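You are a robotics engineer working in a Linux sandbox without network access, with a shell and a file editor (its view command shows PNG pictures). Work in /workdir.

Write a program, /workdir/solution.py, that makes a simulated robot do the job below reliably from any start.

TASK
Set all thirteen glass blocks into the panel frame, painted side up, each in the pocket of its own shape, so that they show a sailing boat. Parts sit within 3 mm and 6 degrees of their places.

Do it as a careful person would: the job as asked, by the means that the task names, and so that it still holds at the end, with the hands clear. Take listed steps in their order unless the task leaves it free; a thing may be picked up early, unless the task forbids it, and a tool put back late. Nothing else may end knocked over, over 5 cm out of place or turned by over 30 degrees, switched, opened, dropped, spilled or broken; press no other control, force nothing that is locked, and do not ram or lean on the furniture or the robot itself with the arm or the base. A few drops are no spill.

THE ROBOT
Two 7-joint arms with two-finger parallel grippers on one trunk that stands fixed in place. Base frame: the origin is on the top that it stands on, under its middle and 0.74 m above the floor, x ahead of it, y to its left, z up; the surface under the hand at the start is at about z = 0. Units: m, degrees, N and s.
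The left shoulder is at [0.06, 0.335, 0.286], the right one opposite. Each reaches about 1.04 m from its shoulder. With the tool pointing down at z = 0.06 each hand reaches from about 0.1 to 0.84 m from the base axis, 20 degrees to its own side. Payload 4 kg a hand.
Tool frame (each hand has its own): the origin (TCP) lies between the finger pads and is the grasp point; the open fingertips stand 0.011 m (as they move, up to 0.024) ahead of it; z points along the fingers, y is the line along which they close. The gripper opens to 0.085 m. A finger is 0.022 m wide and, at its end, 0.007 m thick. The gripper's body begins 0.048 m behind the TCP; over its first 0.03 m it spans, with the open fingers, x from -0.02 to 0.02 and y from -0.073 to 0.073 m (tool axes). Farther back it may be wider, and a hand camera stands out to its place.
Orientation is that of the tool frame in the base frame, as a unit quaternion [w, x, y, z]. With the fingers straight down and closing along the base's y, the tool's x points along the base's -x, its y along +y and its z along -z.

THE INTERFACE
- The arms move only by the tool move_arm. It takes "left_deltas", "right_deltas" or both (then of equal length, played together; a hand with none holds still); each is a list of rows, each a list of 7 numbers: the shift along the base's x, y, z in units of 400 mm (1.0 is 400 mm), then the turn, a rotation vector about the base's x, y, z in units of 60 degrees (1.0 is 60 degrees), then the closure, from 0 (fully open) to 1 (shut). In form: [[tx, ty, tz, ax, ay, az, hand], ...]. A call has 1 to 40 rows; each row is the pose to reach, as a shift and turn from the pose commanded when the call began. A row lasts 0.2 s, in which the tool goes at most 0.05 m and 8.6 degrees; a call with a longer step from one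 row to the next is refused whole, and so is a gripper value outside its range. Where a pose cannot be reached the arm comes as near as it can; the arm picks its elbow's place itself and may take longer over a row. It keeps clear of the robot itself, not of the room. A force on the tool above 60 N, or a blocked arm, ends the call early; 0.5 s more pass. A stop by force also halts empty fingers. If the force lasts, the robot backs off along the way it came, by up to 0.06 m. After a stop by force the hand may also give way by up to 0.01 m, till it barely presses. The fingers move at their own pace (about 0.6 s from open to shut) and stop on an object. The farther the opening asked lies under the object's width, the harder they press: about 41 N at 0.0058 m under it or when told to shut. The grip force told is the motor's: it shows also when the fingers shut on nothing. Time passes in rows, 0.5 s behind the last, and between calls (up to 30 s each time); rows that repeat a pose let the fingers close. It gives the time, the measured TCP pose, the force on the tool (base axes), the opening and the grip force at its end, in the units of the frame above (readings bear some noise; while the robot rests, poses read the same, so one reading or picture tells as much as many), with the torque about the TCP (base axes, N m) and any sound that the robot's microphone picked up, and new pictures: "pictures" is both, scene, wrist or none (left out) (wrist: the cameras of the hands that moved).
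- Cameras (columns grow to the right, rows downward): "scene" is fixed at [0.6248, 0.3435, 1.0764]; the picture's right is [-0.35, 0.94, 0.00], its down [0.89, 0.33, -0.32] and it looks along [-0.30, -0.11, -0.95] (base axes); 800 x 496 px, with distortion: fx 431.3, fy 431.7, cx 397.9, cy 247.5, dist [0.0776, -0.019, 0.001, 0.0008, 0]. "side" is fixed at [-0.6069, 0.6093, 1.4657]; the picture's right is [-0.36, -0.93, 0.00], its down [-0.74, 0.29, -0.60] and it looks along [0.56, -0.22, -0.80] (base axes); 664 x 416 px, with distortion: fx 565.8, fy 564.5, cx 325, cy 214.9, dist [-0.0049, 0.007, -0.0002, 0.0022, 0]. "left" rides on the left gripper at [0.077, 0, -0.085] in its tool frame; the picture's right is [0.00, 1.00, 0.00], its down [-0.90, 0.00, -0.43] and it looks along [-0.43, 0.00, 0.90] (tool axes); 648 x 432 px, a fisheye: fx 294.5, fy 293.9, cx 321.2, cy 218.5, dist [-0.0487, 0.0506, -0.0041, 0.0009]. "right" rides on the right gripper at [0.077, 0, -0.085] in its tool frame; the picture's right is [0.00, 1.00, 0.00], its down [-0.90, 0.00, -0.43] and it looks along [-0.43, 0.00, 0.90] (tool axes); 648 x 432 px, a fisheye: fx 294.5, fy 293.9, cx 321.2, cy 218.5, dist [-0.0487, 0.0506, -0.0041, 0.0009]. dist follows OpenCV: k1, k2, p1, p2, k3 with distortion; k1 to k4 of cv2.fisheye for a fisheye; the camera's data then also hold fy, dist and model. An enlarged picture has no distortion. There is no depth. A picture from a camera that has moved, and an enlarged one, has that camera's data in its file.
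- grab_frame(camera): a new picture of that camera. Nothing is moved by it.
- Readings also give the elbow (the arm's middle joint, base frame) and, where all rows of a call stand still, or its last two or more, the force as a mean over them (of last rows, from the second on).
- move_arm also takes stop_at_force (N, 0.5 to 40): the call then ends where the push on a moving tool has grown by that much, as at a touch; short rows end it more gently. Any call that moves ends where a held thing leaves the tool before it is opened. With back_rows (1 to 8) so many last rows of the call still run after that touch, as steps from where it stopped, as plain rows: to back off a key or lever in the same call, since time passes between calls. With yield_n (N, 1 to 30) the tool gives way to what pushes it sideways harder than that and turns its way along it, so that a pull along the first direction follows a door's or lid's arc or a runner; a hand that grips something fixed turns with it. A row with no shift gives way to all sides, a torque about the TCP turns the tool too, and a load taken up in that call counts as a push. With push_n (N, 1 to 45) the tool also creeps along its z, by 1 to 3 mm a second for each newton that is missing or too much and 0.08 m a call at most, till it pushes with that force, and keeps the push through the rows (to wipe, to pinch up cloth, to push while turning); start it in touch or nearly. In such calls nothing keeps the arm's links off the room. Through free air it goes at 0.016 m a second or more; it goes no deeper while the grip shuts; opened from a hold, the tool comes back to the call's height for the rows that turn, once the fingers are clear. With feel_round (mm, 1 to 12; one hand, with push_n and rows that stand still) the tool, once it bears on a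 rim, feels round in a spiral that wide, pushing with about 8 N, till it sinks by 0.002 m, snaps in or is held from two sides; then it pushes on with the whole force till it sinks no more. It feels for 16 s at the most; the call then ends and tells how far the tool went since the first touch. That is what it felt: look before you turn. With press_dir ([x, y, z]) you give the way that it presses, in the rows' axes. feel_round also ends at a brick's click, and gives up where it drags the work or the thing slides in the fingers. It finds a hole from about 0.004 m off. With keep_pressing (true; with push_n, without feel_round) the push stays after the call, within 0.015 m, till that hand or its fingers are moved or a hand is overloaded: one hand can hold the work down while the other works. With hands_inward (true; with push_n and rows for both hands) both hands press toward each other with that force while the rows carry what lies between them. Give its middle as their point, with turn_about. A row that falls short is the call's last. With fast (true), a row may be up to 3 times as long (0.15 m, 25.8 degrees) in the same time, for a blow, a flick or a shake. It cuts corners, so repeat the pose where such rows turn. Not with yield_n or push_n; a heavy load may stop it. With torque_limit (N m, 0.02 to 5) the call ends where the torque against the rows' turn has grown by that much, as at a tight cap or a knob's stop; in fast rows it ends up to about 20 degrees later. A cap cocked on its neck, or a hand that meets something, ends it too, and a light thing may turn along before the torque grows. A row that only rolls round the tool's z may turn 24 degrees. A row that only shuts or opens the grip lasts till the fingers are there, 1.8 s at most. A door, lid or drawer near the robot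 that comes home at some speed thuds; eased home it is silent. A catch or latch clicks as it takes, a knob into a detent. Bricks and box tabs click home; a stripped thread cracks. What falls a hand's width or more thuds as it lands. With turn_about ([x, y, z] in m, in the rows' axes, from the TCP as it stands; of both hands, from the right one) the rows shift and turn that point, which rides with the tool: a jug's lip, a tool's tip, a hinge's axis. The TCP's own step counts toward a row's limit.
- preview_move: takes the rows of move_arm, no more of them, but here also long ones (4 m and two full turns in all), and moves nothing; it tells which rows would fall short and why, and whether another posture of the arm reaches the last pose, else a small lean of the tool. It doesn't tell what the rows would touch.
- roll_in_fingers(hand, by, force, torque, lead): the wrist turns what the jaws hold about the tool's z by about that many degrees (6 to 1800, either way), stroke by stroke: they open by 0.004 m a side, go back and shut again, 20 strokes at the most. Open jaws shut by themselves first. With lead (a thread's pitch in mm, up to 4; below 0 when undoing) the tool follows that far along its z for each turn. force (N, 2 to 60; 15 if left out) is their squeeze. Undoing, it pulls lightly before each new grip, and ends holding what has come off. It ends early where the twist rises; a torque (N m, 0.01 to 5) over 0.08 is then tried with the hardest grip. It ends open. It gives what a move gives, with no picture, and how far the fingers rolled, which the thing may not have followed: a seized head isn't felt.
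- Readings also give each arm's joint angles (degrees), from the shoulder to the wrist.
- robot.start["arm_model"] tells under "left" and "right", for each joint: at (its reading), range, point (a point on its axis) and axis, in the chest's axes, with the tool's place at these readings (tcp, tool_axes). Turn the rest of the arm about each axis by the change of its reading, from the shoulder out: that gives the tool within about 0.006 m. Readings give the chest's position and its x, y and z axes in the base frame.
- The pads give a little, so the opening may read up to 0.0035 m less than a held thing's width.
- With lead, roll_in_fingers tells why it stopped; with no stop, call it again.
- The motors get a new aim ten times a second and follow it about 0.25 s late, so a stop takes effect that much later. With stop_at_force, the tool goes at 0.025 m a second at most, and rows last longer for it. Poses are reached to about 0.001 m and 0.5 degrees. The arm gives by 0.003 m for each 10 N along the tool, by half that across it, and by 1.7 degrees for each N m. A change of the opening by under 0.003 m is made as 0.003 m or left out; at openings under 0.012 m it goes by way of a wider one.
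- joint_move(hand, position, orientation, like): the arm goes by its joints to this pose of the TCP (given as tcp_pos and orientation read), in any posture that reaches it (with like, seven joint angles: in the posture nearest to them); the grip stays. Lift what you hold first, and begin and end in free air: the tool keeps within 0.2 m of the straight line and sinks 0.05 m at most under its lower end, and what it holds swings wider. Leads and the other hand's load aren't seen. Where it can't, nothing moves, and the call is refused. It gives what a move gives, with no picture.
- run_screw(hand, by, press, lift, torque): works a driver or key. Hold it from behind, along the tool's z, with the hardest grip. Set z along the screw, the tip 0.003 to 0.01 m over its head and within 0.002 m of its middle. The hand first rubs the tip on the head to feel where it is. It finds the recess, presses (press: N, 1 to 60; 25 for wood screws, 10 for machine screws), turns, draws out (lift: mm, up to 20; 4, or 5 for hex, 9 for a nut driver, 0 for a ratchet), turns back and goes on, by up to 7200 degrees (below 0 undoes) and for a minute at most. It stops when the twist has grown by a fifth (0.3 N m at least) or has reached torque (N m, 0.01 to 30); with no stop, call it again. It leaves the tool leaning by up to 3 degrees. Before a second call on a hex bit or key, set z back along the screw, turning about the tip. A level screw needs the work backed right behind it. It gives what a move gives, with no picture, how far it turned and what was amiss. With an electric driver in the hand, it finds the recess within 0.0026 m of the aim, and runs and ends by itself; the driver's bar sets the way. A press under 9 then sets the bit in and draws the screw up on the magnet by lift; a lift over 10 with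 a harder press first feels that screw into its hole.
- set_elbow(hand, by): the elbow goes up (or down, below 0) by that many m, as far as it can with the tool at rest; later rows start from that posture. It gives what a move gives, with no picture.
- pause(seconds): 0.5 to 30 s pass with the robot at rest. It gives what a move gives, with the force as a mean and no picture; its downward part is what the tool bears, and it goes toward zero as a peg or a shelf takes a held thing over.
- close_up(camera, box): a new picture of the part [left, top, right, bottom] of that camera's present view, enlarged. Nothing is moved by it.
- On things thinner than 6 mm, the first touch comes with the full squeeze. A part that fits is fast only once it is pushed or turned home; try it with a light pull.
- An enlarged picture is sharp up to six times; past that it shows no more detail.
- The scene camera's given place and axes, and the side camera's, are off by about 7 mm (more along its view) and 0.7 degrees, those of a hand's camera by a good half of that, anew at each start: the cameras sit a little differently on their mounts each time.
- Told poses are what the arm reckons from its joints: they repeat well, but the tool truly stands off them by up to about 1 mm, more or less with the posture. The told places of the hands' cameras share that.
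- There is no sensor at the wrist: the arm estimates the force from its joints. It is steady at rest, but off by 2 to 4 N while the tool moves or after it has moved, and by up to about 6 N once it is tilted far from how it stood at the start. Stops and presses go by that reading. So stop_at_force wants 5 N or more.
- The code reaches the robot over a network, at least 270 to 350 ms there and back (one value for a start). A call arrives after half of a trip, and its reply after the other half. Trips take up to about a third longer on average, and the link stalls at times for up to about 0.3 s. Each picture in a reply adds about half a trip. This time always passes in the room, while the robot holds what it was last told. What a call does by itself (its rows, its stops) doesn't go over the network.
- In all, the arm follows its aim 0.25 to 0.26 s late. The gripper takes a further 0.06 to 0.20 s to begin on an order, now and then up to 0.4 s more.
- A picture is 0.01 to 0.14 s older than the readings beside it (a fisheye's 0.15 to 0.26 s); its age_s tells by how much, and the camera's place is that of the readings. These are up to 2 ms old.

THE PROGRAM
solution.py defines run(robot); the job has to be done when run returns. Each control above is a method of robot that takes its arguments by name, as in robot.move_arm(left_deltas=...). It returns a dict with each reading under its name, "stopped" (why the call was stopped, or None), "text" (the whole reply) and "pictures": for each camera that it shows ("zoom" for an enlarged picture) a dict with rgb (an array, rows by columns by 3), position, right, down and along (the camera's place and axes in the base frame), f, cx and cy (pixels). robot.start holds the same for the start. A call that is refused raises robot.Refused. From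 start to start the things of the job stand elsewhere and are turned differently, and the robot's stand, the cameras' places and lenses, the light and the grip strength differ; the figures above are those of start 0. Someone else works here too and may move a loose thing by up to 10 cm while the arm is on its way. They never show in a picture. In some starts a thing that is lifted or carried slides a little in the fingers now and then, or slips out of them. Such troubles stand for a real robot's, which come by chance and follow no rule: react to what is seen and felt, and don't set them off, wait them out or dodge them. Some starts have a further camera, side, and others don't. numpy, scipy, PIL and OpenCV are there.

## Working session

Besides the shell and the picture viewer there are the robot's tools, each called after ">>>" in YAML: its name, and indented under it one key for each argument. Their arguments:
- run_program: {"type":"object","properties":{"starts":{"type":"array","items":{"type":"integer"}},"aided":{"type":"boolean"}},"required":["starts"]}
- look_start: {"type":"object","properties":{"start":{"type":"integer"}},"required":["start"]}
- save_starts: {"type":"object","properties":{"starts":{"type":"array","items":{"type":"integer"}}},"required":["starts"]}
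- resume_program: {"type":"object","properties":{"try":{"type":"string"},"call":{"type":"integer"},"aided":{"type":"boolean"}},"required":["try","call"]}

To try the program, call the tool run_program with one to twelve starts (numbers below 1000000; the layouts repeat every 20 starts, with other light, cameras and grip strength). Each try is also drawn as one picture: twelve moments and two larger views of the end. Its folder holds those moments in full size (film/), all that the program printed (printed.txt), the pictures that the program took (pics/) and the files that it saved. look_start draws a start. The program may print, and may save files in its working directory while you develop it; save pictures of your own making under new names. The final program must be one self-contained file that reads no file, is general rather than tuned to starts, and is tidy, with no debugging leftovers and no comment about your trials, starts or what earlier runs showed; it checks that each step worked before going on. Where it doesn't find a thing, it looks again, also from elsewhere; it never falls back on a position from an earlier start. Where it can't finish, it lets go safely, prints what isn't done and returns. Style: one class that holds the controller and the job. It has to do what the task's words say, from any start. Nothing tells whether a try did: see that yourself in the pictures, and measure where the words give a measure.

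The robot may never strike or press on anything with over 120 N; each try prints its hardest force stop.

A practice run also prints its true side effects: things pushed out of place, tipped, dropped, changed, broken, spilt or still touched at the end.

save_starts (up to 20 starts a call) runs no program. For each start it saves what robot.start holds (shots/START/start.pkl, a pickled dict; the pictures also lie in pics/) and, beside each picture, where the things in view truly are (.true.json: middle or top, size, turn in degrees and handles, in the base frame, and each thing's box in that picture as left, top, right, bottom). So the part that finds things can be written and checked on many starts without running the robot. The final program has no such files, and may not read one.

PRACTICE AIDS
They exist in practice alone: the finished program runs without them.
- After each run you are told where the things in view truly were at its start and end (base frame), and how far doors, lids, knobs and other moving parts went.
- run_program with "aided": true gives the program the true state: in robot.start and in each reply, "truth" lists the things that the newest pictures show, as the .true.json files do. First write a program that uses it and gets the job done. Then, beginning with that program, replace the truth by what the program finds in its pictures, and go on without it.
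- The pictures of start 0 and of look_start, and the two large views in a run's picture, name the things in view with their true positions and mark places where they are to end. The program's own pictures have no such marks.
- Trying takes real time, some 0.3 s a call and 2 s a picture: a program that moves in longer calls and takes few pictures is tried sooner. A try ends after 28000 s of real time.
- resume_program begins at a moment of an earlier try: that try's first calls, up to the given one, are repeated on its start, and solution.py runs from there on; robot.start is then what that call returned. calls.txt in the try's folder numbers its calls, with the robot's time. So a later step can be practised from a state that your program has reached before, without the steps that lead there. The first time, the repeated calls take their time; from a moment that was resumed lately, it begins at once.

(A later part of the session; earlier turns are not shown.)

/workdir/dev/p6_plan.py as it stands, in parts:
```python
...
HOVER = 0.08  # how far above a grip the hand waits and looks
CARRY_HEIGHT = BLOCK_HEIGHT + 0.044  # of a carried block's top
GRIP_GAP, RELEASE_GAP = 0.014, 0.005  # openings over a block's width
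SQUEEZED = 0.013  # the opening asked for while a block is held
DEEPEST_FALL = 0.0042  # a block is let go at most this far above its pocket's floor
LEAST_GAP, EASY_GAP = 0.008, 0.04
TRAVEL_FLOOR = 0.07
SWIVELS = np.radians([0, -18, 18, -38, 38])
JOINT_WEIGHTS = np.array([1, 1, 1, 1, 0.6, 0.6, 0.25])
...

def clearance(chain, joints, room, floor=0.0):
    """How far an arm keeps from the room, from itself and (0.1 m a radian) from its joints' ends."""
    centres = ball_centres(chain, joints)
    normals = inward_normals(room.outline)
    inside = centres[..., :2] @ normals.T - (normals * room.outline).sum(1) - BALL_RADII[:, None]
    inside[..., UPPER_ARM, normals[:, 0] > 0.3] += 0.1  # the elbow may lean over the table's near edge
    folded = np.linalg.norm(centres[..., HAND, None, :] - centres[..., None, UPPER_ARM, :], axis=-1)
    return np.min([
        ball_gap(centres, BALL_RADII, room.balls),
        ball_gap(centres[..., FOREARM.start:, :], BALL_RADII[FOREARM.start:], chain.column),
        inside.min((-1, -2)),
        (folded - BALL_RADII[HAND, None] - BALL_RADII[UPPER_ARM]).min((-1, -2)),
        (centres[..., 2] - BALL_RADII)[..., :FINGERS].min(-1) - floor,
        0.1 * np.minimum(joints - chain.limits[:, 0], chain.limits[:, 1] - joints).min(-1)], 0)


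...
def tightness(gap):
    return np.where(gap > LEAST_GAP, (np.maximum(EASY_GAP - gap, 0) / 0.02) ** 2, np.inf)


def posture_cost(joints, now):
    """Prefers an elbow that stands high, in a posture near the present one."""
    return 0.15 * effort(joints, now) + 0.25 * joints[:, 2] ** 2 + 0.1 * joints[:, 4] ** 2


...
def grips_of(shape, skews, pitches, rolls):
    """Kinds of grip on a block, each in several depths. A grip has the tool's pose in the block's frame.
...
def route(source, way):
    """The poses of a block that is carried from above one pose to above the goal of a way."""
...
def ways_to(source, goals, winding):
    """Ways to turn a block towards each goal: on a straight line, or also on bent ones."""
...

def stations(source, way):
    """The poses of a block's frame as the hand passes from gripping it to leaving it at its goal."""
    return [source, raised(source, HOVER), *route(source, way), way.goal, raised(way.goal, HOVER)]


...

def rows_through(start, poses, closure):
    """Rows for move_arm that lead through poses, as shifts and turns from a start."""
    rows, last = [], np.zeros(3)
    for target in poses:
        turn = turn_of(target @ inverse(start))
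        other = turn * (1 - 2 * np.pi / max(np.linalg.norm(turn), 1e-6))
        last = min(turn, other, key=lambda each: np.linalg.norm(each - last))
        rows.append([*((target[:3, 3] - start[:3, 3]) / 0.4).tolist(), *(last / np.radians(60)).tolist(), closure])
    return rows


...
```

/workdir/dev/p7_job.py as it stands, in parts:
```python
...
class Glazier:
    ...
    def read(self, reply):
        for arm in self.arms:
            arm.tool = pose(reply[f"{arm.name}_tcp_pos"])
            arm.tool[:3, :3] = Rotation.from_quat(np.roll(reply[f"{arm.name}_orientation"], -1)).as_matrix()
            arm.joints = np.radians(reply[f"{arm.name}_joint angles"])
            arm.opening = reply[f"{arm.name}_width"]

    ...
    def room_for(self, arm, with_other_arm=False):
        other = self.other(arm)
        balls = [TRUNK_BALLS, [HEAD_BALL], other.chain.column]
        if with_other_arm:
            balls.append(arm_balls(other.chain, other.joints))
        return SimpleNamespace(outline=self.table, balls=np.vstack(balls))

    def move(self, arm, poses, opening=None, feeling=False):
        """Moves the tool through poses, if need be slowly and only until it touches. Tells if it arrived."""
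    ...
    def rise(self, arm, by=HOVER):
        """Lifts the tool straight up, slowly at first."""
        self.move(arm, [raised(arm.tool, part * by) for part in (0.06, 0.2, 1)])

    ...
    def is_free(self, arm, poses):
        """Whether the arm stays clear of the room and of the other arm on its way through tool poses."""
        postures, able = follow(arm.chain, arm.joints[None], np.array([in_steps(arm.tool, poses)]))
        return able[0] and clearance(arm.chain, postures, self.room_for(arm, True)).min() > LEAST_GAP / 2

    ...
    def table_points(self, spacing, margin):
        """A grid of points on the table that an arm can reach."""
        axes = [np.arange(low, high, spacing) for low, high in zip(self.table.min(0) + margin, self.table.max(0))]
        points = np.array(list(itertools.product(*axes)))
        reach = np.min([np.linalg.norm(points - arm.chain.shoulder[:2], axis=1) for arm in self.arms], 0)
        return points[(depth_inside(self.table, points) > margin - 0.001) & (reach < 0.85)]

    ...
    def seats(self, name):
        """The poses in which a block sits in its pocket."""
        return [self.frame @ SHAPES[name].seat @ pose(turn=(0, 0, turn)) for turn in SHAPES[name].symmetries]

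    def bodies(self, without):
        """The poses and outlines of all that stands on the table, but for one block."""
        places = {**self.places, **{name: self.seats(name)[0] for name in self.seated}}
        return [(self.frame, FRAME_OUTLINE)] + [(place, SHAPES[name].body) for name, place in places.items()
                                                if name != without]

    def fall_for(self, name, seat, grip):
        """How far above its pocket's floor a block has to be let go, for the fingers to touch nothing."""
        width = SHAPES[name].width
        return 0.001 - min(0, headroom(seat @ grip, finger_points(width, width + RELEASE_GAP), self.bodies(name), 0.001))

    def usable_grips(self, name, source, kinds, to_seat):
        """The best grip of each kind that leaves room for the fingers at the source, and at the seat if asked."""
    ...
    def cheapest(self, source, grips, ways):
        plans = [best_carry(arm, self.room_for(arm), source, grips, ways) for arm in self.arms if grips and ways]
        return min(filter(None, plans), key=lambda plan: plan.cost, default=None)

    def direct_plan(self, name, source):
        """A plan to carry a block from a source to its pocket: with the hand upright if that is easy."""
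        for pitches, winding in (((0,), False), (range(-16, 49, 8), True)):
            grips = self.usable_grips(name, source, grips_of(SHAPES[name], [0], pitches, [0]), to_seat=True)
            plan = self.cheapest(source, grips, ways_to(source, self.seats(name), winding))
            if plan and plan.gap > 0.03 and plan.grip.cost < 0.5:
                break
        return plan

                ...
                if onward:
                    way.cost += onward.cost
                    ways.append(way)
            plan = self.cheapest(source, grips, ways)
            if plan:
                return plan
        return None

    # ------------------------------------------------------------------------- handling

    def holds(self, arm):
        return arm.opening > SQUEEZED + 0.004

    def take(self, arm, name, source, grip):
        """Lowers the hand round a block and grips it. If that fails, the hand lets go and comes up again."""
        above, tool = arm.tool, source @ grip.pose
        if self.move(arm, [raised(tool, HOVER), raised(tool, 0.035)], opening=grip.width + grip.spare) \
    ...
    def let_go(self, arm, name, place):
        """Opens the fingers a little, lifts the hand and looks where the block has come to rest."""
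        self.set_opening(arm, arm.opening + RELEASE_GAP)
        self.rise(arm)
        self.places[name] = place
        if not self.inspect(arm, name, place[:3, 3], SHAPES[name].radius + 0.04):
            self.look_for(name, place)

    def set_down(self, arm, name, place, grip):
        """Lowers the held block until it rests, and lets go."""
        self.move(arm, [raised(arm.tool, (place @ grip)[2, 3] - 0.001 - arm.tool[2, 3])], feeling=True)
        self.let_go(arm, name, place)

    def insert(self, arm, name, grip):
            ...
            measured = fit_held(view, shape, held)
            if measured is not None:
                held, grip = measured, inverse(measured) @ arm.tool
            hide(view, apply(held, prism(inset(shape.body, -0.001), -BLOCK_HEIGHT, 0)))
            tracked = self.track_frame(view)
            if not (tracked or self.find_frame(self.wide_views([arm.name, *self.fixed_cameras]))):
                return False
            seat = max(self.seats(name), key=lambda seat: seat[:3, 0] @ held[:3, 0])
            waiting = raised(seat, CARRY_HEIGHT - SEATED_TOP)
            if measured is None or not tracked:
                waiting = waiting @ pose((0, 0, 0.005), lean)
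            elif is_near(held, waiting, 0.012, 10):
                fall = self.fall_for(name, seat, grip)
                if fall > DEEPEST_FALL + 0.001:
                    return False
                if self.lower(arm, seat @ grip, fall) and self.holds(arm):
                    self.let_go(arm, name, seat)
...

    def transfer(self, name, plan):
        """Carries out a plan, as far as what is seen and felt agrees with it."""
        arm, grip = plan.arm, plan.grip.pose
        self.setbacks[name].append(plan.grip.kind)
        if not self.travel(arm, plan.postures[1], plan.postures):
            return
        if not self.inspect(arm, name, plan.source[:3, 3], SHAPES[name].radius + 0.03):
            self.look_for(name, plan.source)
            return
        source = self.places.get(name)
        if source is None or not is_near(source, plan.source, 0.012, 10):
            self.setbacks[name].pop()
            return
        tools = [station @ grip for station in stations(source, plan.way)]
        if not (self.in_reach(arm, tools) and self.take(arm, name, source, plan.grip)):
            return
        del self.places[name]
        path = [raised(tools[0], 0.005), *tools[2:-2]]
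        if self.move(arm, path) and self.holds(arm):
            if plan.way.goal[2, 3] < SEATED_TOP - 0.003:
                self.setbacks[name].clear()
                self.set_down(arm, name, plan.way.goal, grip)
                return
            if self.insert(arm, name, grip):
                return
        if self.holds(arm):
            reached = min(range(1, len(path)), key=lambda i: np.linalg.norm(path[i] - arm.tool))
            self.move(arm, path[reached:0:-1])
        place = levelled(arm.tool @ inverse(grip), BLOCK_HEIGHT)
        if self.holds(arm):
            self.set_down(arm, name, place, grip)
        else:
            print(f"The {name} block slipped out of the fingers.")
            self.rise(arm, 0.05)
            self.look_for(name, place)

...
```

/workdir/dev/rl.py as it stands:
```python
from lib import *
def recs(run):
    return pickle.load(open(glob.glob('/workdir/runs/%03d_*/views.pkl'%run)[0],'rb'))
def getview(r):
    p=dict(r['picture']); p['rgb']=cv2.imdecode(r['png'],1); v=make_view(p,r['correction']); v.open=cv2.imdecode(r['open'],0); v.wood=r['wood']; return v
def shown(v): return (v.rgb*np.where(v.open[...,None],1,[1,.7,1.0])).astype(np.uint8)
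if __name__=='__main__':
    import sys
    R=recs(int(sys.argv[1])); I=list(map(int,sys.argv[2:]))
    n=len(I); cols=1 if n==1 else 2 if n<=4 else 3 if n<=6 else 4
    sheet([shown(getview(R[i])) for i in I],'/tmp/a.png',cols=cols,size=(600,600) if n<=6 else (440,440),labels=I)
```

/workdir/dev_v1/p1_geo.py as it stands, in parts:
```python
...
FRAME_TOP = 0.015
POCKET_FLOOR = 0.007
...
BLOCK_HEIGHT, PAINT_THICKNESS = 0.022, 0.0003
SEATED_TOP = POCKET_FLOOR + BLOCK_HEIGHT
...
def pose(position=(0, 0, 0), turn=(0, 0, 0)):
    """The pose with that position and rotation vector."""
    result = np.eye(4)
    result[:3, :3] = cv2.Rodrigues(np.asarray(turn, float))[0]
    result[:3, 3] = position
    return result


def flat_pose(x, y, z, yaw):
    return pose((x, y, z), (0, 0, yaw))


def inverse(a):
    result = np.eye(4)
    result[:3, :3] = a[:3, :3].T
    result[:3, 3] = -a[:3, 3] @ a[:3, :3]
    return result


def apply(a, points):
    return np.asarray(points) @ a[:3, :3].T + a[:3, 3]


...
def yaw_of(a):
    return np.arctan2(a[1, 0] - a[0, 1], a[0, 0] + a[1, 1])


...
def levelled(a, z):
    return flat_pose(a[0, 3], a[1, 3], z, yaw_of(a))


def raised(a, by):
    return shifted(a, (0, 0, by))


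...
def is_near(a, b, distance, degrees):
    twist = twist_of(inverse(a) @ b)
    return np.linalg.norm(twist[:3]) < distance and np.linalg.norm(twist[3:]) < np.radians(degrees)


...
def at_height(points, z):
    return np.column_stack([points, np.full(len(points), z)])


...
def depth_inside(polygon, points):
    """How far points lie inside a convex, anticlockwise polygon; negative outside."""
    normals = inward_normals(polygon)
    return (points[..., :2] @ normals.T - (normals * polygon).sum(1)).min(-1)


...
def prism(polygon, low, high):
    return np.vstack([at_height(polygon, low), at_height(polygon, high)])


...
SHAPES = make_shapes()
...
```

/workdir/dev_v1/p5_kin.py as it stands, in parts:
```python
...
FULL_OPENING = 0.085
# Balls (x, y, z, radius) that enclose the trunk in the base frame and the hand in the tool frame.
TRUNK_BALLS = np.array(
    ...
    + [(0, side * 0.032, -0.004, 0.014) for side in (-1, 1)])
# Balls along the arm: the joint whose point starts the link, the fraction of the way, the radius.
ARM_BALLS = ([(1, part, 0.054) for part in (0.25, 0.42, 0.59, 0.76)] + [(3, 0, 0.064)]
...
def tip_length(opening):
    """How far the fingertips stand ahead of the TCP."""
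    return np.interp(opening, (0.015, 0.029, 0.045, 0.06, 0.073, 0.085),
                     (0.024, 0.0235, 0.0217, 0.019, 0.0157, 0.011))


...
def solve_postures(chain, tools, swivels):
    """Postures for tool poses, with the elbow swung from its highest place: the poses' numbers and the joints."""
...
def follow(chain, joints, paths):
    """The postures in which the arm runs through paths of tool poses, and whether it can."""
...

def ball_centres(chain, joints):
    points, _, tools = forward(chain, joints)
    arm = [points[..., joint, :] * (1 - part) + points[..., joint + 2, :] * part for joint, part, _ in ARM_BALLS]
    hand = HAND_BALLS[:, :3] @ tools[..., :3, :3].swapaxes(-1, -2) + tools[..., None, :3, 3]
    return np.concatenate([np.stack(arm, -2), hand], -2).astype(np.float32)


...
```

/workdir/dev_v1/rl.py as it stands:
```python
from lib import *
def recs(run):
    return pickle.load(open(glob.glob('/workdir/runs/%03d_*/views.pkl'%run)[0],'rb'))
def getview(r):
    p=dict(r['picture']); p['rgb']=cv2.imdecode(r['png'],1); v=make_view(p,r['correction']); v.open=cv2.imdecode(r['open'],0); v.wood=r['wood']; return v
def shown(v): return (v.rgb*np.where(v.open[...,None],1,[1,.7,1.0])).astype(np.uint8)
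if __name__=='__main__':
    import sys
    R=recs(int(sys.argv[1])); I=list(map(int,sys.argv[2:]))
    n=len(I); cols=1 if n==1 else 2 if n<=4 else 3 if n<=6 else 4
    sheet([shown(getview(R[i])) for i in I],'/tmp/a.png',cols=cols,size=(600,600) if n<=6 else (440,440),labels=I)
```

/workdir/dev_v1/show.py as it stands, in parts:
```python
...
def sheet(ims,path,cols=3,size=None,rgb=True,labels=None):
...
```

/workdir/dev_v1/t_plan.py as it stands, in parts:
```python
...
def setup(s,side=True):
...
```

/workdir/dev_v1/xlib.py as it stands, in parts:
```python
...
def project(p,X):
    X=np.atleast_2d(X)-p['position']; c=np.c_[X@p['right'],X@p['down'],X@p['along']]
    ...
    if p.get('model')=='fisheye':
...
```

View /tmp/a.png

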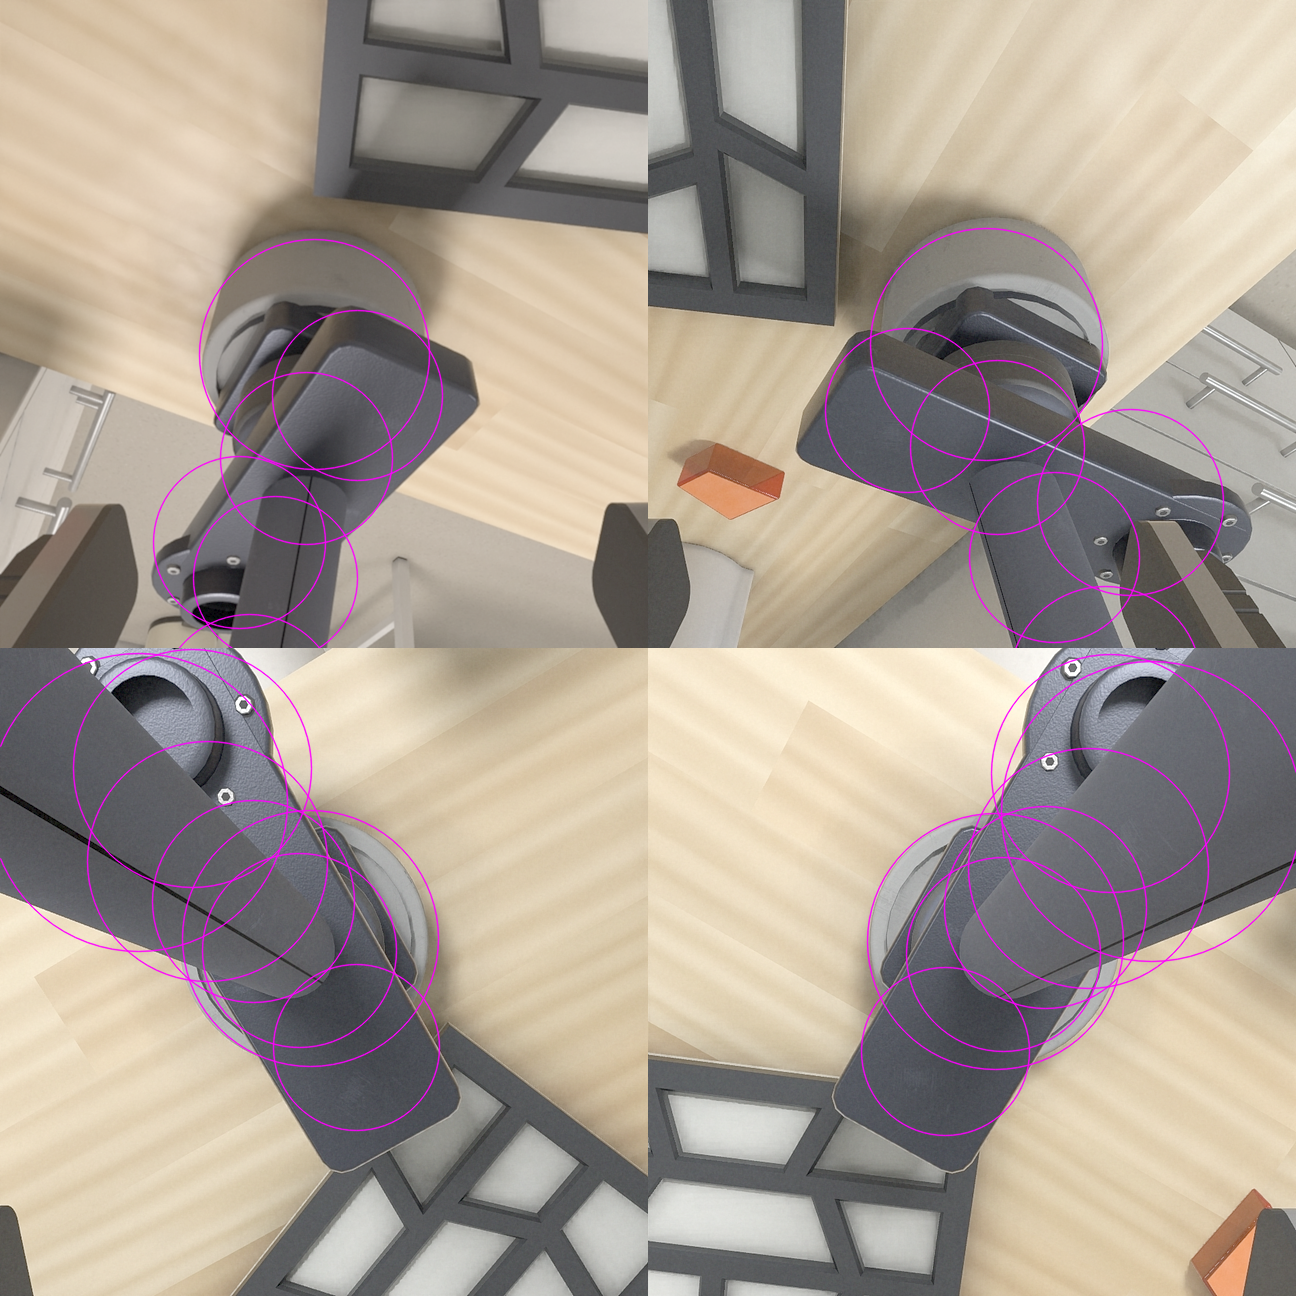

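```bash
cd /workdir/dev; cat > t_br.py <<'E'
from rl import *
R=recs(10); V=[getview(r) for r in R[-4:]]
def on(v,uv,z):
    d=v.pose[:3,:3]@np.r_[(np.array(uv)-v.lens.centre)/v.lens.focus,1]; return v.pose[:3,3]+d*(z-v.pose[2,3])/d[2]
for z in (.08,.09,.095,.1,.105):
    print(z,[on(V[i],uv,z)[:2].round(4).tolist() for i,uv in ((2,(338,527)),(2,(465,455)),(3,(180,452)),(3,(317,527)),(0,(345,342)),(0,(483,398)),(1,(204,362)),(1,(145,455)))])
ims=[]
box=prism(np.array([(-.06,-.024),(.073,-.024),(.073,.024),(-.06,.024)]),.078,.097)
for v in V:
    im=v.rgb.astype(np.uint8).copy(); im=(255*(im/255.)**.6).astype(np.uint8)
    uv=project(v,box).astype(int)
    for a,b in [(i,(i+1)%4) for i in range(4)]+[(4+i,4+(i+1)%4) for i in range(4)]+[(i,i+4) for i in range(4)]: cv2.line(im,tuple(uv[a]),tuple(uv[b]),(255,0,255),1,cv2.LINE_AA)
    for z in (0,.04):
        cv2.polylines(im,[project(v,np.array([(.048*np.cos(a),.048*np.sin(a),z) for a in np.linspace(0,6.28,40)])).astype(np.int32)],True,(0,255,0))
    ims.append(im)
sheet(ims,'/tmp/a.png',cols=2,size=(648,648))
E
python3 t_br.py
```

```text
0.08 [[0.0803, -0.0315], [0.0796, 0.0235], [0.0791, -0.0279], [0.0789, 0.0306], [0.0533, 0.0123], [0.0552, -0.0456], [0.0652, -0.0042], [0.0643, 0.0543]]
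0.09 [[0.0774, -0.0295], [0.0767, 0.0238], [0.0761, -0.0279], [0.0758, 0.0288], [0.0606, 0.0162], [0.0623, -0.0381], [0.0681, -0.0124], [0.0673, 0.0424]]
0.095 [[0.0759, -0.0284], [0.0753, 0.0239], [0.0746, -0.0279], [0.0743, 0.0278], [0.0642, 0.0181], [0.0659, -0.0344], [0.0696, -0.0165], [0.0688, 0.0365]]
0.1 [[0.0745, -0.0274], [0.0738, 0.024], [0.0731, -0.0279], [0.0728, 0.0269], [0.0678, 0.02], [0.0694, -0.0306], [0.0711, -0.0206], [0.0703, 0.0305]]
0.105 [[0.073, -0.0264], [0.0724, 0.0242], [0.0716, -0.0279], [0.0713, 0.0259], [0.0714, 0.022], [0.073, -0.0269], [0.0725, -0.0247], [0.0718, 0.0246]]
```

View /tmp/a.png

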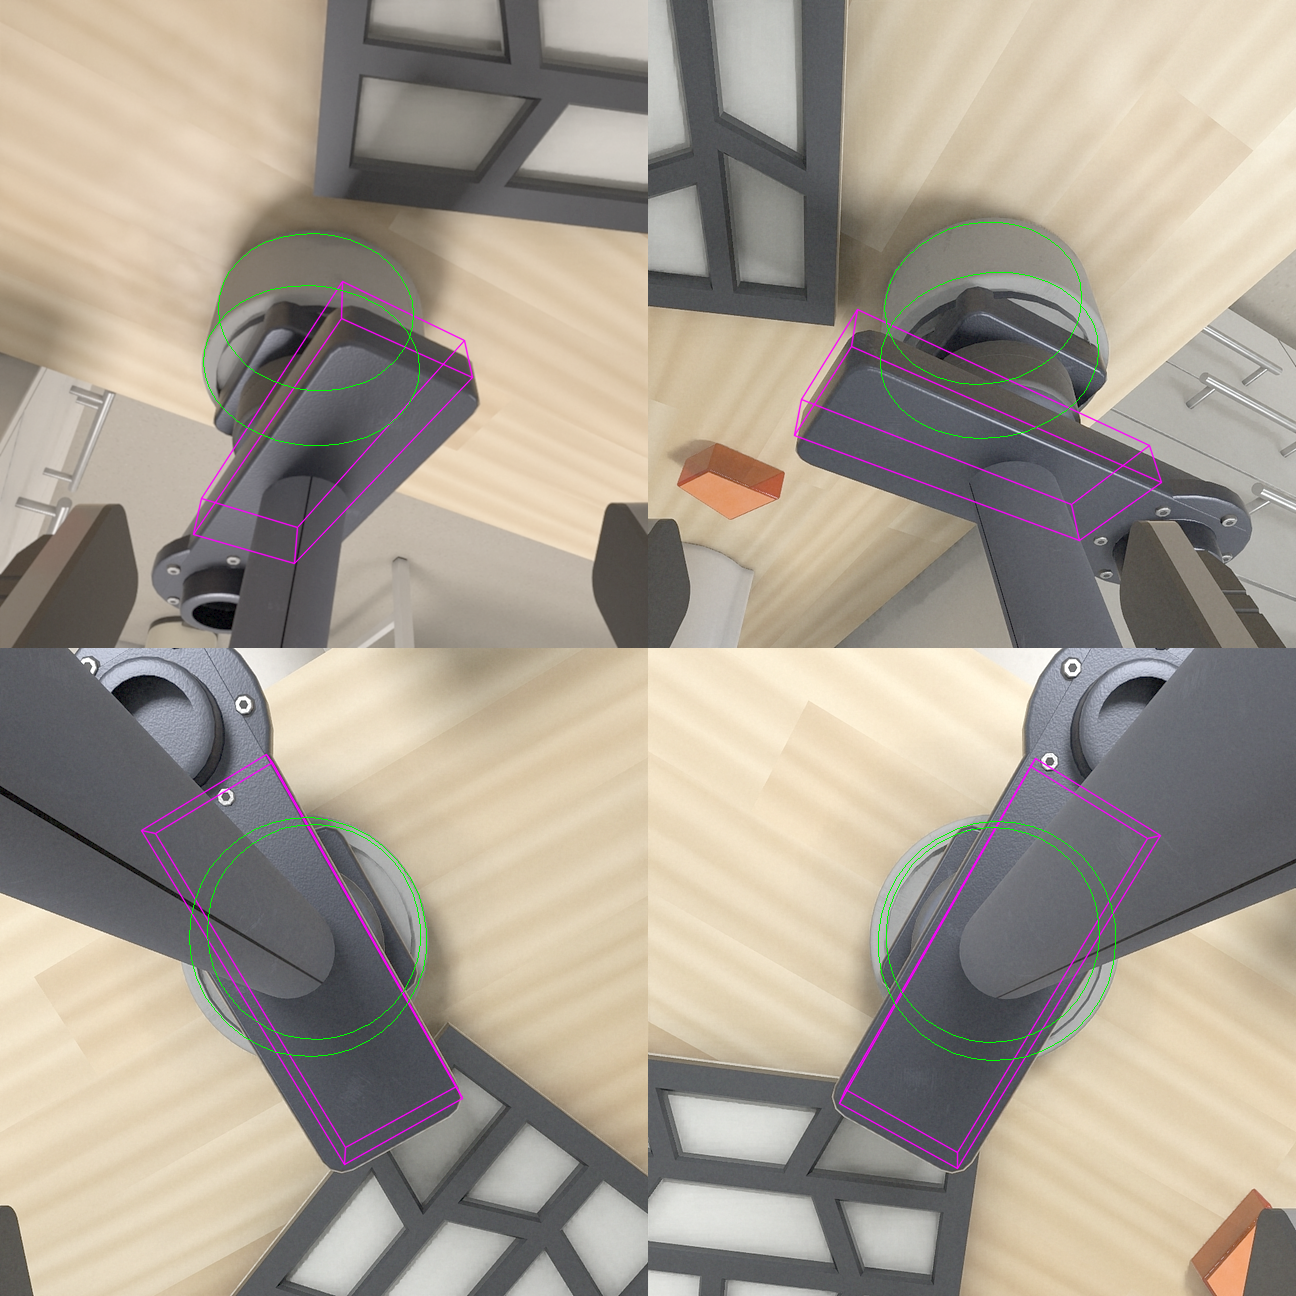

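```bash
cd /workdir/dev; cat > t_exact.py <<'E'
from t_plan import *
def seg(a,b,r,hx):
    a,b=np.array(a),np.array(b); P=[]
    for t in np.linspace(0,1,12):
        for an in np.linspace(0,6.28,12):
            for x in (-hx,-hx/2,0,hx/2,hx): P.append((x,*(a+(b-a)*t+r*np.array([np.cos(an),np.sin(an)]))))
    return np.array(P)
def gripper(op):
    th=np.interp(op,[0,.034,.06,.085],[.8,.5,.26,0]); c,s=np.cos(th),np.sin(th); Z=.1384
    drv=(.0306,.0549-Z); cpl=(.0306+.0315*c+.0045*s,.0549+.0315*s-.0045*c-Z); fol=(.0132+.055*c-.0375*s,.0609+.055*s+.0375*c-Z)
    tip=tip_length(op)
    P=np.vstack([seg(drv,cpl,.008,.0135),seg(cpl,fol,.007,.0135),seg((.0132,.0609-Z),(fol[0]-.018,fol[1]-.0065),.007,.0195),seg(fol,(op/2+.007,tip-.013),.007,.0135),seg((op/2+.0035,tip-.0035),(op/2+.0035,tip-.035),.0035,.011),seg((0,-.08),(.03,-.08),.012,.02)])
    P=np.vstack([P,P*[1,-1,1]])
    cyl=np.array([(.039*np.cos(a),.039*np.sin(a),z) for a in np.linspace(0,6.28,24) for z in np.arange(-.25,-.095,.01)])
    return np.vstack([P,cyl])
def dist(P):
    d=np.abs(P-[-.02,0,.097])-[.093,.026,.009]; box=np.linalg.norm(np.maximum(d,0),axis=1)+np.minimum(d.max(1),0)
    d=np.c_[np.hypot(P[:,0],P[:,1])-.051,P[:,2]-.04]; cy=np.linalg.norm(np.maximum(d,0),axis=1)+np.minimum(d.max(1),0)
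    d=np.c_[np.hypot(P[:,0],P[:,1])-.03,P[:,2]-.09]; c2=np.linalg.norm(np.maximum(d,0),axis=1)+np.minimum(d.max(1),0)
    d=np.abs(P-[0,0,.048])-[.034,.036,.008]; b2=np.linalg.norm(np.maximum(d,0),axis=1)+np.minimum(d.max(1),0)
    return min(box.min(),cy.min(),c2.min(),b2.min())
if __name__=='__main__':
    g,T,_=setup(5); n='navy'; seat=g.seats(n)[0]; G=gripper(.034)
    for shift in (0,-.008,.008):
      print('shift',shift)
      for kind in grips_of(SHAPES[n],[0],range(24,65,8),[0]):
        gr=kind[-1]
        if gr.kind[0]: continue
        t=seat@pose((shift,0,0))@gr.pose
        print(round(np.degrees(gr.kind[1])),'up',[round(1000*dist(apply(raised(t,u),G))) for u in (0,.012,.02,.028,.037,.06,.08)],'axis',[round(1000*dist(apply(t@pose((0,0,-u)),G))) for u in (.02,.04,.06,.08)])
    for kind in grips_of(SHAPES[n],[90],range(-24,33,8),[0]):
        gr=kind[-1]; t=seat@gr.pose; G=gripper(.062)
        print(np.degrees(gr.kind).round(),'up',[round(1000*dist(apply(raised(t,u),G))) for u in (0,.012,.02,.028,.037,.06,.08)],'axis',[round(1000*dist(apply(t@pose((0,0,-u)),G))) for u in (.02,.04,.06,.08)])
E
python3 t_exact.py
```

```text
shift 0
24 up [-3, -6, -8, -8, -8, -1, 8] axis [-3, -2, 4, 15]
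32 up [4, -2, -4, -7, -8, -1, 9] axis [3, 4, 13, 21]
40 up [12, 5, 1, -3, -6, 0, 9] axis [12, 13, 20, 30]
48 up [20, 12, 6, 0, -4, 1, 8] axis [20, 22, 28, 39]
56 up [26, 17, 12, 5, -1, 1, 7] axis [28, 30, 36, 47]
64 up [27, 23, 18, 10, 2, 2, 6] axis [36, 38, 44, 56]
shift -0.008
24 up [-8, -9, -9, -9, -9, -3, 6] axis [-8, -7, 1, 12]
32 up [-1, -5, -8, -9, -9, -3, 7] axis [-2, -1, 6, 16]
40 up [6, -1, -3, -7, -9, -2, 6] axis [6, 6, 14, 24]
48 up [15, 7, 1, -3, -7, -2, 5] axis [15, 16, 21, 32]
56 up [22, 14, 8, 2, -4, -1, 3] axis [23, 25, 30, 40]
64 up [23, 19, 14, 7, 0, -2, 3] axis [31, 33, 38, 49]
shift 0.008
24 up [1, -1, -4, -6, -7, 1, 11] axis [2, 3, 10, 19]
32 up [10, 4, 0, -2, -4, 2, 12] axis [10, 11, 19, 28]
40 up [18, 11, 6, 1, -1, 3, 12] axis [18, 20, 26, 37]
48 up [24, 17, 11, 5, 1, 4, 11] axis [26, 28, 34, 46]
56 up [29, 22, 17, 10, 4, 5, 11] axis [33, 36, 43, 54]
64 up [32, 28, 21, 14, 7, 6, 11] axis [39, 43, 51, 63]
[ 90. -24.   0.] up [-9, -9, -9, -5, -2, 4, 9] axis [-8, -5, -5, -5]
[ 90. -16.   0.] up [-9, -7, -5, -2, 3, 7, 11] axis [-7, 0, -1, -1]
[90. -8.  0.] up [-4, -4, -1, 3, 7, 9, 13] axis [-2, 4, 3, 5]
[90.  0.  0.] up [4, 4, 5, 7, 11, 11, 14] axis [5, 12, 11, 14]
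[90.  8.  0.] up [13, 13, 13, 14, 15, 13, 15] axis [16, 19, 21, 26]
[90. 16.  0.] up [22, 21, 21, 21, 17, 15, 17] axis [26, 27, 31, 37]
[90. 24.  0.] up [30, 28, 28, 24, 20, 17, 18] axis [35, 35, 41, 49]
[90. 32.  0.] up [37, 36, 31, 26, 22, 18, 20] axis [41, 43, 49, 60]
[270. -24.   0.] up [30, 28, 28, 24, 20, 17, 18] axis [35, 35, 41, 49]
[270. -16.   0.] up [22, 21, 21, 21, 17, 15, 17] axis [26, 27, 31, 37]
[270.  -8.   0.] up [13, 13, 13, 14, 15, 13, 15] axis [16, 19, 21, 26]
[270.   0.   0.] up [4, 4, 5, 7, 11, 11, 14] axis [5, 12, 11, 14]
[270.   8.   0.] up [-4, -4, -1, 3, 7, 9, 13] axis [-2, 4, 3, 5]
[270.  16.   0.] up [-9, -7, -5, -2, 3, 7, 11] axis [-7, 0, -1, -1]
[270.  24.   0.] up [-9, -9, -9, -5, -2, 4, 9] axis [-8, -5, -5, -5]
[270.  32.   0.] up [-9, -9, -9, -8, -5, 2, 7] axis [-9, -9, -9, -9]
```

```bash
cd /workdir/dev; python3 - <<'E'
s=open('p5_kin.py').read()
a=s.index('# Balls (x, y, z, radius) that'); b=s.index('# Balls along the arm')
s=s[:a]+'''# Balls (x, y, z, radius) that enclose the trunk, in the base frame.
TRUNK_BALLS = np.array(
    [(0, 0, 0.02, 0.056), (0, 0, 0.065, 0.036), (-0.075, 0, 0.097, 0.04)]
    + [(x, y, 0.097, 0.014) for x in np.arange(0.062, -0.05, -0.016) for y in (-0.015, 0.015)]
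    + [(0.02 - 0.31 * z, 0, z, 0.03) for z in np.arange(0.13, 0.85, 0.04)])
HEAD_BALL = (-0.17, 0, 0.93, 0.13)
# Balls that enclose the shut hand in the tool frame, and the share of the opening that each moves along y.
HAND_BALLS = np.array(
    [(0, 0, z, 0.041, 0) for z in (-0.26, -0.22, -0.18, -0.145, -0.118)]
    + [(0.08, 0, -0.098, 0.022, 0), (0, 0, -0.085, 0.032, 0), (0, 0, -0.05, 0.028, 0)]
    + [(x, side * y, z, radius, side * share) for x, y, z, radius, share in (
        (0.052, 0.026, -0.155, 0.028, 0), (-0.04, 0.018, -0.1, 0.028, 0), (0, 0.05, -0.078, 0.021, 0),
        (0, 0.034, -0.05, 0.019, 0.22), (0, 0.016, -0.024, 0.018, 0.47), (0, 0.006, 0.004, 0.014, 0.5))
       for side in (-1, 1)])
'''+s[b:]
s=s.replace("def ball_centres(chain, joints):","def ball_centres(chain, joints, opening=FULL_OPENING):")
s=s.replace("    hand = HAND_BALLS[:, :3] @ tools[..., :3, :3].swapaxes(-1, -2) + tools[..., None, :3, 3]\n","    hand = HAND_BALLS[:, :3] + HAND_BALLS[:, 4:] * (0, opening, 0)\n    hand = hand @ tools[..., :3, :3].swapaxes(-1, -2) + tools[..., None, :3, 3]\n")
open('p5_kin.py','w').write(s)

s=open('p6_plan.py').read()
s=s.replace("def clearance(chain, joints, room, floor=0.0):","def clearance(chain, joints, room, floor=0.0, opening=FULL_OPENING):")
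s=s.replace("    centres = ball_centres(chain, joints)\n    normals","    centres = ball_centres(chain, joints, opening)\n    normals")
s=s.replace("CARRY_HEIGHT = BLOCK_HEIGHT + 0.044  # of a carried block's top\n","CARRY_HEIGHT = BLOCK_HEIGHT + 0.044  # of a carried block's top\nRIM = FRAME_TOP - POCKET_FLOOR + 0.003  # a block this far above its seat is clear of the pocket\n")
a=s.index('def stations'); b=s.index('def rows_through')
s=s[:a]+'''def backed(tools, height):
    """Tool poses drawn back to a height: straight up past a pocket's rim, and then along their lean."""
    result = tools.copy()
    result[..., :2, 3] -= 1.1 * max(height - RIM, 0) * tools[..., :2, 2]
    result[..., 2, 3] += height
    return result


def stations(source, way, grips):
    """The tool's poses for each grip pose: gripping, hovering, lifting, carrying, lowering and leaving."""
    lift = CARRY_HEIGHT - SEATED_TOP
    stops = ([(source, 0), (source, HOVER), (source, RIM)] + [(raised(each, -lift), lift) for each in route(source, way)]
             + [(way.goal, RIM), (way.goal, 0), (way.goal, HOVER)])
    return np.stack([backed(place @ grips, height) for place, height in stops], -3)


def best_carry(arm, room, source, grips, ways):
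    """The cheapest grip, posture and way in which an arm can carry a block, or None."""
    opening = max(grip.width + grip.spare for grip in grips)
    index, joints = solve_postures(arm.chain, [source @ grip.pose for grip in grips], SWIVELS)
    cost = np.array([grips[i].cost for i in index]) + posture_cost(joints, arm.joints)
    at_source = cost + tightness(clearance(arm.chain, joints, room, opening=opening))
    starts = [i for i in np.argsort(at_source)[:40] if np.isfinite(at_source[i])]
    if not starts:
        return None
    way, start = np.array(list(itertools.product(range(len(ways)), starts))).T
    held = np.array([grips[i].pose for i in index[starts]])
    postures, able = follow(arm.chain, joints[start], np.concatenate([stations(source, each, held) for each in ways]))
    able &= ((postures > arm.chain.limits[:, 0]) & (postures < arm.chain.limits[:, 1])).all((1, 2))
    if not able.any():
        return None
    start, way, postures = start[able], way[able], postures[able]
    gap = clearance(arm.chain, postures, room, opening=opening).min(1)
    cost = cost[start] + tightness(gap) + [ways[i].cost for i in way] + 0.25 * postures[:, -2, 2] ** 2
    best = cost.argmin()
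    if np.isinf(cost[best]):
        return None
    return SimpleNamespace(arm=arm, source=source, grip=grips[index[start[best]]], way=ways[way[best]],
                           postures=postures[best], gap=gap[best], cost=cost[best])


'''+s[b:]
open('p6_plan.py','w').write(s)

s=open('p7_job.py').read()
s=s.replace('''        """Lifts the tool straight up, slowly at first."""
        self.move(arm, [raised(arm.tool, part * by) for part in (0.06, 0.2, 1)])''','''        """Draws the tool back and up, slowly at first."""
        self.move(arm, [backed(arm.tool, height) for height in (0.004, RIM, by)])''')
s=s.replace("clearance(arm.chain, postures, self.room_for(arm, True)).min() > LEAST_GAP / 2","clearance(arm.chain, postures, self.room_for(arm, True), opening=arm.opening).min() > 0.003")
a=s.index('    def direct_plan'); b=s.index('    # ------------------------------------------------------------------------- handling')
s=s[:a]+'''    def carriers(self, place, grips):
        """For each arm that can lift a block at a place with one of the grips, its plan to do so."""
        plans = [best_carry(arm, self.room_for(arm), place, grips, ways_to(place, [place], False))
                 for arm in self.arms if grips]
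        return list(filter(None, plans))

    def seating_grips(self, name, source, pitches):
        """The grips with which the fingers have room both at a source and at the block's seat."""
        grips = self.usable_grips(name, source, grips_of(SHAPES[name], [0], pitches, [0]), to_seat=True)
        tools = [seat @ grip.pose for grip in grips for seat in self.seats(name)]
        reached = set()
        for arm in self.arms if grips else ():
            index, joints = solve_postures(arm.chain, tools, SWIVELS)
            free = clearance(arm.chain, joints, self.room_for(arm), opening=SHAPES[name].width) > LEAST_GAP
            reached.update(index[free] // len(self.seats(name)))
        return [grips[i] for i in sorted(reached)]

    def direct_plan(self, name, source):
        """A plan to carry a block from a source to its pocket: with the hand upright if that is easy."""
        for pitches, winding in (((0,), False), (PITCHES, True)):
            ways = ways_to(source, self.seats(name), winding)
            plan = self.cheapest(source, self.seating_grips(name, source, pitches), ways)
            if plan and plan.gap > 0.03 and plan.grip.cost < 0.5:
                break
        return plan

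    def relay_plan(self, name, source):
        """A plan to carry a block to a free place from which it can be taken to its pocket."""
        kinds = grips_of(SHAPES[name], (0, -25, 25, -50, 50, 90), range(-40, 51, 10), (0, -10, 10, -20, 20))
        grips, seat = self.usable_grips(name, source, kinds, to_seat=False), self.seats(name)[0]
        takers, setters = self.carriers(source, grips), self.carriers(seat, self.seating_grips(name, seat, PITCHES))
        if not (takers and setters):
            return None
        points = self.table_points(0.03, 0.13)
        free = np.linalg.norm(points, axis=1) > 0.2
        for place, polygon in self.bodies(name):
            free &= depth_inside(apply(place, at_height(polygon, 0))[:, :2], points) < -SHAPES[name].radius - 0.025
        cost = 0.2 * np.linalg.norm(points - source[:2, 3], axis=1) + 0.1 * np.linalg.norm(points - seat[:2, 3], axis=1)
        for plans in (takers, setters):
            cost += np.min([8 * (np.linalg.norm(points - plan.arm.chain.shoulder[:2], axis=1) - 0.48) ** 2
                            + 0.1 * plan.cost for plan in plans], 0)
        for _ in range(8):
            if not free.any():
                break
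            point = points[free][cost[free].argmin()]
            free &= np.linalg.norm(points - point, axis=1) > 0.08
            goals = [flat_pose(*point, BLOCK_HEIGHT, yaw_of(source) + turn) for turn in np.radians(np.arange(0, 360, 45))]
            ways = []
            for way in sorted(ways_to(source, goals, False), key=lambda way: way.cost)[:8]:
                onward = self.direct_plan(name, way.goal)
                if onward:
                    way.cost += onward.cost
                    ways.append(way)
            plan = self.cheapest(source, grips, ways)
            if plan:
                return plan
        return None

'''+s[b:]
s=s.replace('''        if self.move(arm, [raised(tool, HOVER), raised(tool, 0.035)], opening=grip.width + grip.spare) \\
                and self.move(arm, [tool], feeling=True):''','''        if (self.move(arm, [backed(tool, HOVER), backed(tool, 0.035)], opening=grip.width + grip.spare)
                and self.move(arm, [backed(tool, RIM), tool], feeling=True)):''')
s=s.replace('''        self.move(arm, [raised(arm.tool, (place @ grip)[2, 3] - 0.001 - arm.tool[2, 3])], feeling=True)
        self.let_go(arm, name, place)''','''        self.move(arm, [backed(place @ grip, height) for height in (RIM, -0.001)], feeling=True)
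        self.let_go(arm, name, place)''')
a=s.index('            waiting = raised(seat, CARRY'); b=s.index('    def transfer')
s=s[:a]+'''            waiting = backed(seat @ grip, CARRY_HEIGHT - SEATED_TOP) @ inverse(grip)
            if measured is None or not tracked:
                waiting = waiting @ pose((0, 0, 0.005), lean)
            elif is_near(held, waiting, 0.012, 10):
                fall = self.fall_for(name, seat, grip)
                if fall > DEEPEST_FALL + 0.001:
                    return False
                if self.lower(arm, waiting @ grip, seat @ grip, fall) and self.holds(arm):
                    self.let_go(arm, name, seat)
                    return True
                self.move(arm, [raised(arm.tool, 0.004), backed(seat @ grip, RIM + 0.002), waiting @ grip])
            if not (self.holds(arm) and self.is_free(arm, [waiting @ grip]) and self.move(arm, [waiting @ grip])):
                return False
        return False

    def lower(self, arm, waiting, seated, fall):
        """Lowers a block to the rim and then into its pocket. Tells if it got in deep enough to be let go."""
        rim = backed(seated, RIM)
        if self.move(arm, [waiting, rim], feeling=True):
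            self.move(arm, [rim, backed(seated, fall)], feeling=True)
        return arm.tool[2, 3] - seated[2, 3] < max(fall + 0.0007, DEEPEST_FALL)

'''+s[b:]
s=s.replace("tools = [station @ grip for station in stations(source, plan.way)]","tools = list(stations(source, plan.way, grip))")
s=s.replace("path = [raised(tools[0], 0.005), *tools[2:-2]]","path = [raised(tools[0], 0.004), *tools[2:-3]]")
s=s.replace('''            reached = min(range(1, len(path)), key=lambda i: np.linalg.norm(path[i] - arm.tool))
            self.move(arm, path[reached:0:-1])
        place = levelled(arm.tool @ inverse(grip), BLOCK_HEIGHT)
        if self.holds(arm):
            self.set_down(arm, name, place, grip)
        else:''','''            reached = min(range(2, len(path)), key=lambda i: np.linalg.norm(path[i] - arm.tool))
            self.move(arm, path[reached:1:-1])
        if self.holds(arm):
            self.set_down(arm, name, source, grip)
        else:
            place = levelled(arm.tool @ inverse(grip), BLOCK_HEIGHT)''')
open('p7_job.py','w').write(s)
s=open('p6_plan.py').read()
s=s.replace("SWIVELS = ","PITCHES = range(-16, 57, 8)  # degrees; beyond these the camera sees a held block too flatly\nSWIVELS = ")
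open('p6_plan.py','w').write(s)
E
sed -i 's/1500/1500/' t_plan.py; (python3 t_plan.py 2 3 0 1 4 6 7 8 9 10 > /tmp/p1.txt &  python3 t_plan.py 11 5 12 13 14 15 16 17 18 19 > /tmp/p2.txt; wait); cat /tmp/p1.txt /tmp/p2.txt
```

```text
2 2s jm 59 RELAY teal:r[-20, 0] g17 | white:l[16, 0] g31
3 4s jm 44 RELAY teal:r[30, 0] g9 | left sky:r[8, 0] g31
0 1s jm 41 teal:l[16, 0] g16
1 3s jm 52 teal:r[24, 0] g35 w | orange:r[24, 0] g21 | skip aqua | skip aqua | skip aqua | STUCK ['aqua']
4 1s jm 48 green:l[24, 0] g28
6 2s jm 54 teal:l[0, 0] g19 | RELAY blue:l[20, 0] g8 | left sky:r[-8, 0] g12
7 2s jm 50 teal:l[8, 0] g33 | blue:l[-8, 0] g29 | left sky:r[8, 0] g37 | yellow:r[24, 0] g33 | aqua:r[8, 0] g12 w
8 2s jm 51 teal:r[16, 0] g35 | right sky:l[8, 0] g37 | pale blue:l[8, 0] g42 | green:l[-16, 0] g26 w
9 2s jm 41 navy:r[16, 0] g37 | teal:l[16, 0] g32 | blue:l[24, 0] g23 | orange:l[8, 0] g34 | pale blue:r[8, 0] g42 | red:l[0, 0] g18
10 2s jm 49 teal:l[0, 0] g21 | RELAY left sky:r[0, 0] g35 | right sky:r[-16, 0] g32 | pale blue:r[16, 0] g43
11 4s jm 52 left sky:r[32, 0] g9 | orange:r[8, 0] g23 | RELAY right sky:l[-20, -10] g18 | right sky:l[16, 0] g21 | red:l[-8, 0] g19 | green:l[-8, 0] g20
5 10s jm 54 skip navy | teal:l[-8, 0] g30 | skip navy | blue:l[8, 0] g37 | skip navy | skip navy | white:l[8, 0] g37 | skip navy | orange:r[8, 0] g23 | skip navy | skip navy | skip navy | skip navy | skip navy | aqua:l[8, 0] g11 | skip navy | skip navy | green:l[-8, 0] g31 | skip navy | STUCK ['navy']
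12 2s jm 48 teal:l[-16, 0] g34 | blue:r[24, 0] g24 w | pale blue:r[8, 0] g42 | red:l[8, 0] g32
13 2s jm 42 navy:l[-8, 0] g15 | blue:r[16, 0] g35 | yellow:l[8, 0] g31 | aqua:l[-8, 0] g33
14 5s jm 34 right sky:l[0, 0] g21 | skip pale blue | skip pale blue | yellow:l[16, 0] g25 | skip pale blue | skip pale blue | skip pale blue | skip pale blue | STUCK ['pale blue']
15 1s jm 40 navy:r[0, 0] g20 | teal:l[8, 0] g30 | left sky:l[8, 0] g33 | orange:l[24, 0] g33 | aqua:l[-8, 0] g22 | red:l[-8, 0] g18
16 1s jm 54 blue:l[24, 0] g35 | orange:r[24, 0] g25 w | right sky:r[-8, 0] g29
17 1s jm 60 blue:l[8, 0] g39 | aqua:l[-8, 0] g24 | green:l[24, 0] g22
18 4s jm 59 RELAY left sky:l[40, 0] g27 | left sky:l[0, 0] g37 w | orange:r[24, 0] g26 | right sky:l[48, 0] g16 | cream:r[8, 0] g40 | yellow:l[24, 0] g29 | green:l[8, 0] g25
19 3s jm 42 teal:r[8, 0] g39 | skip red | skip red | STUCK ['red']
```

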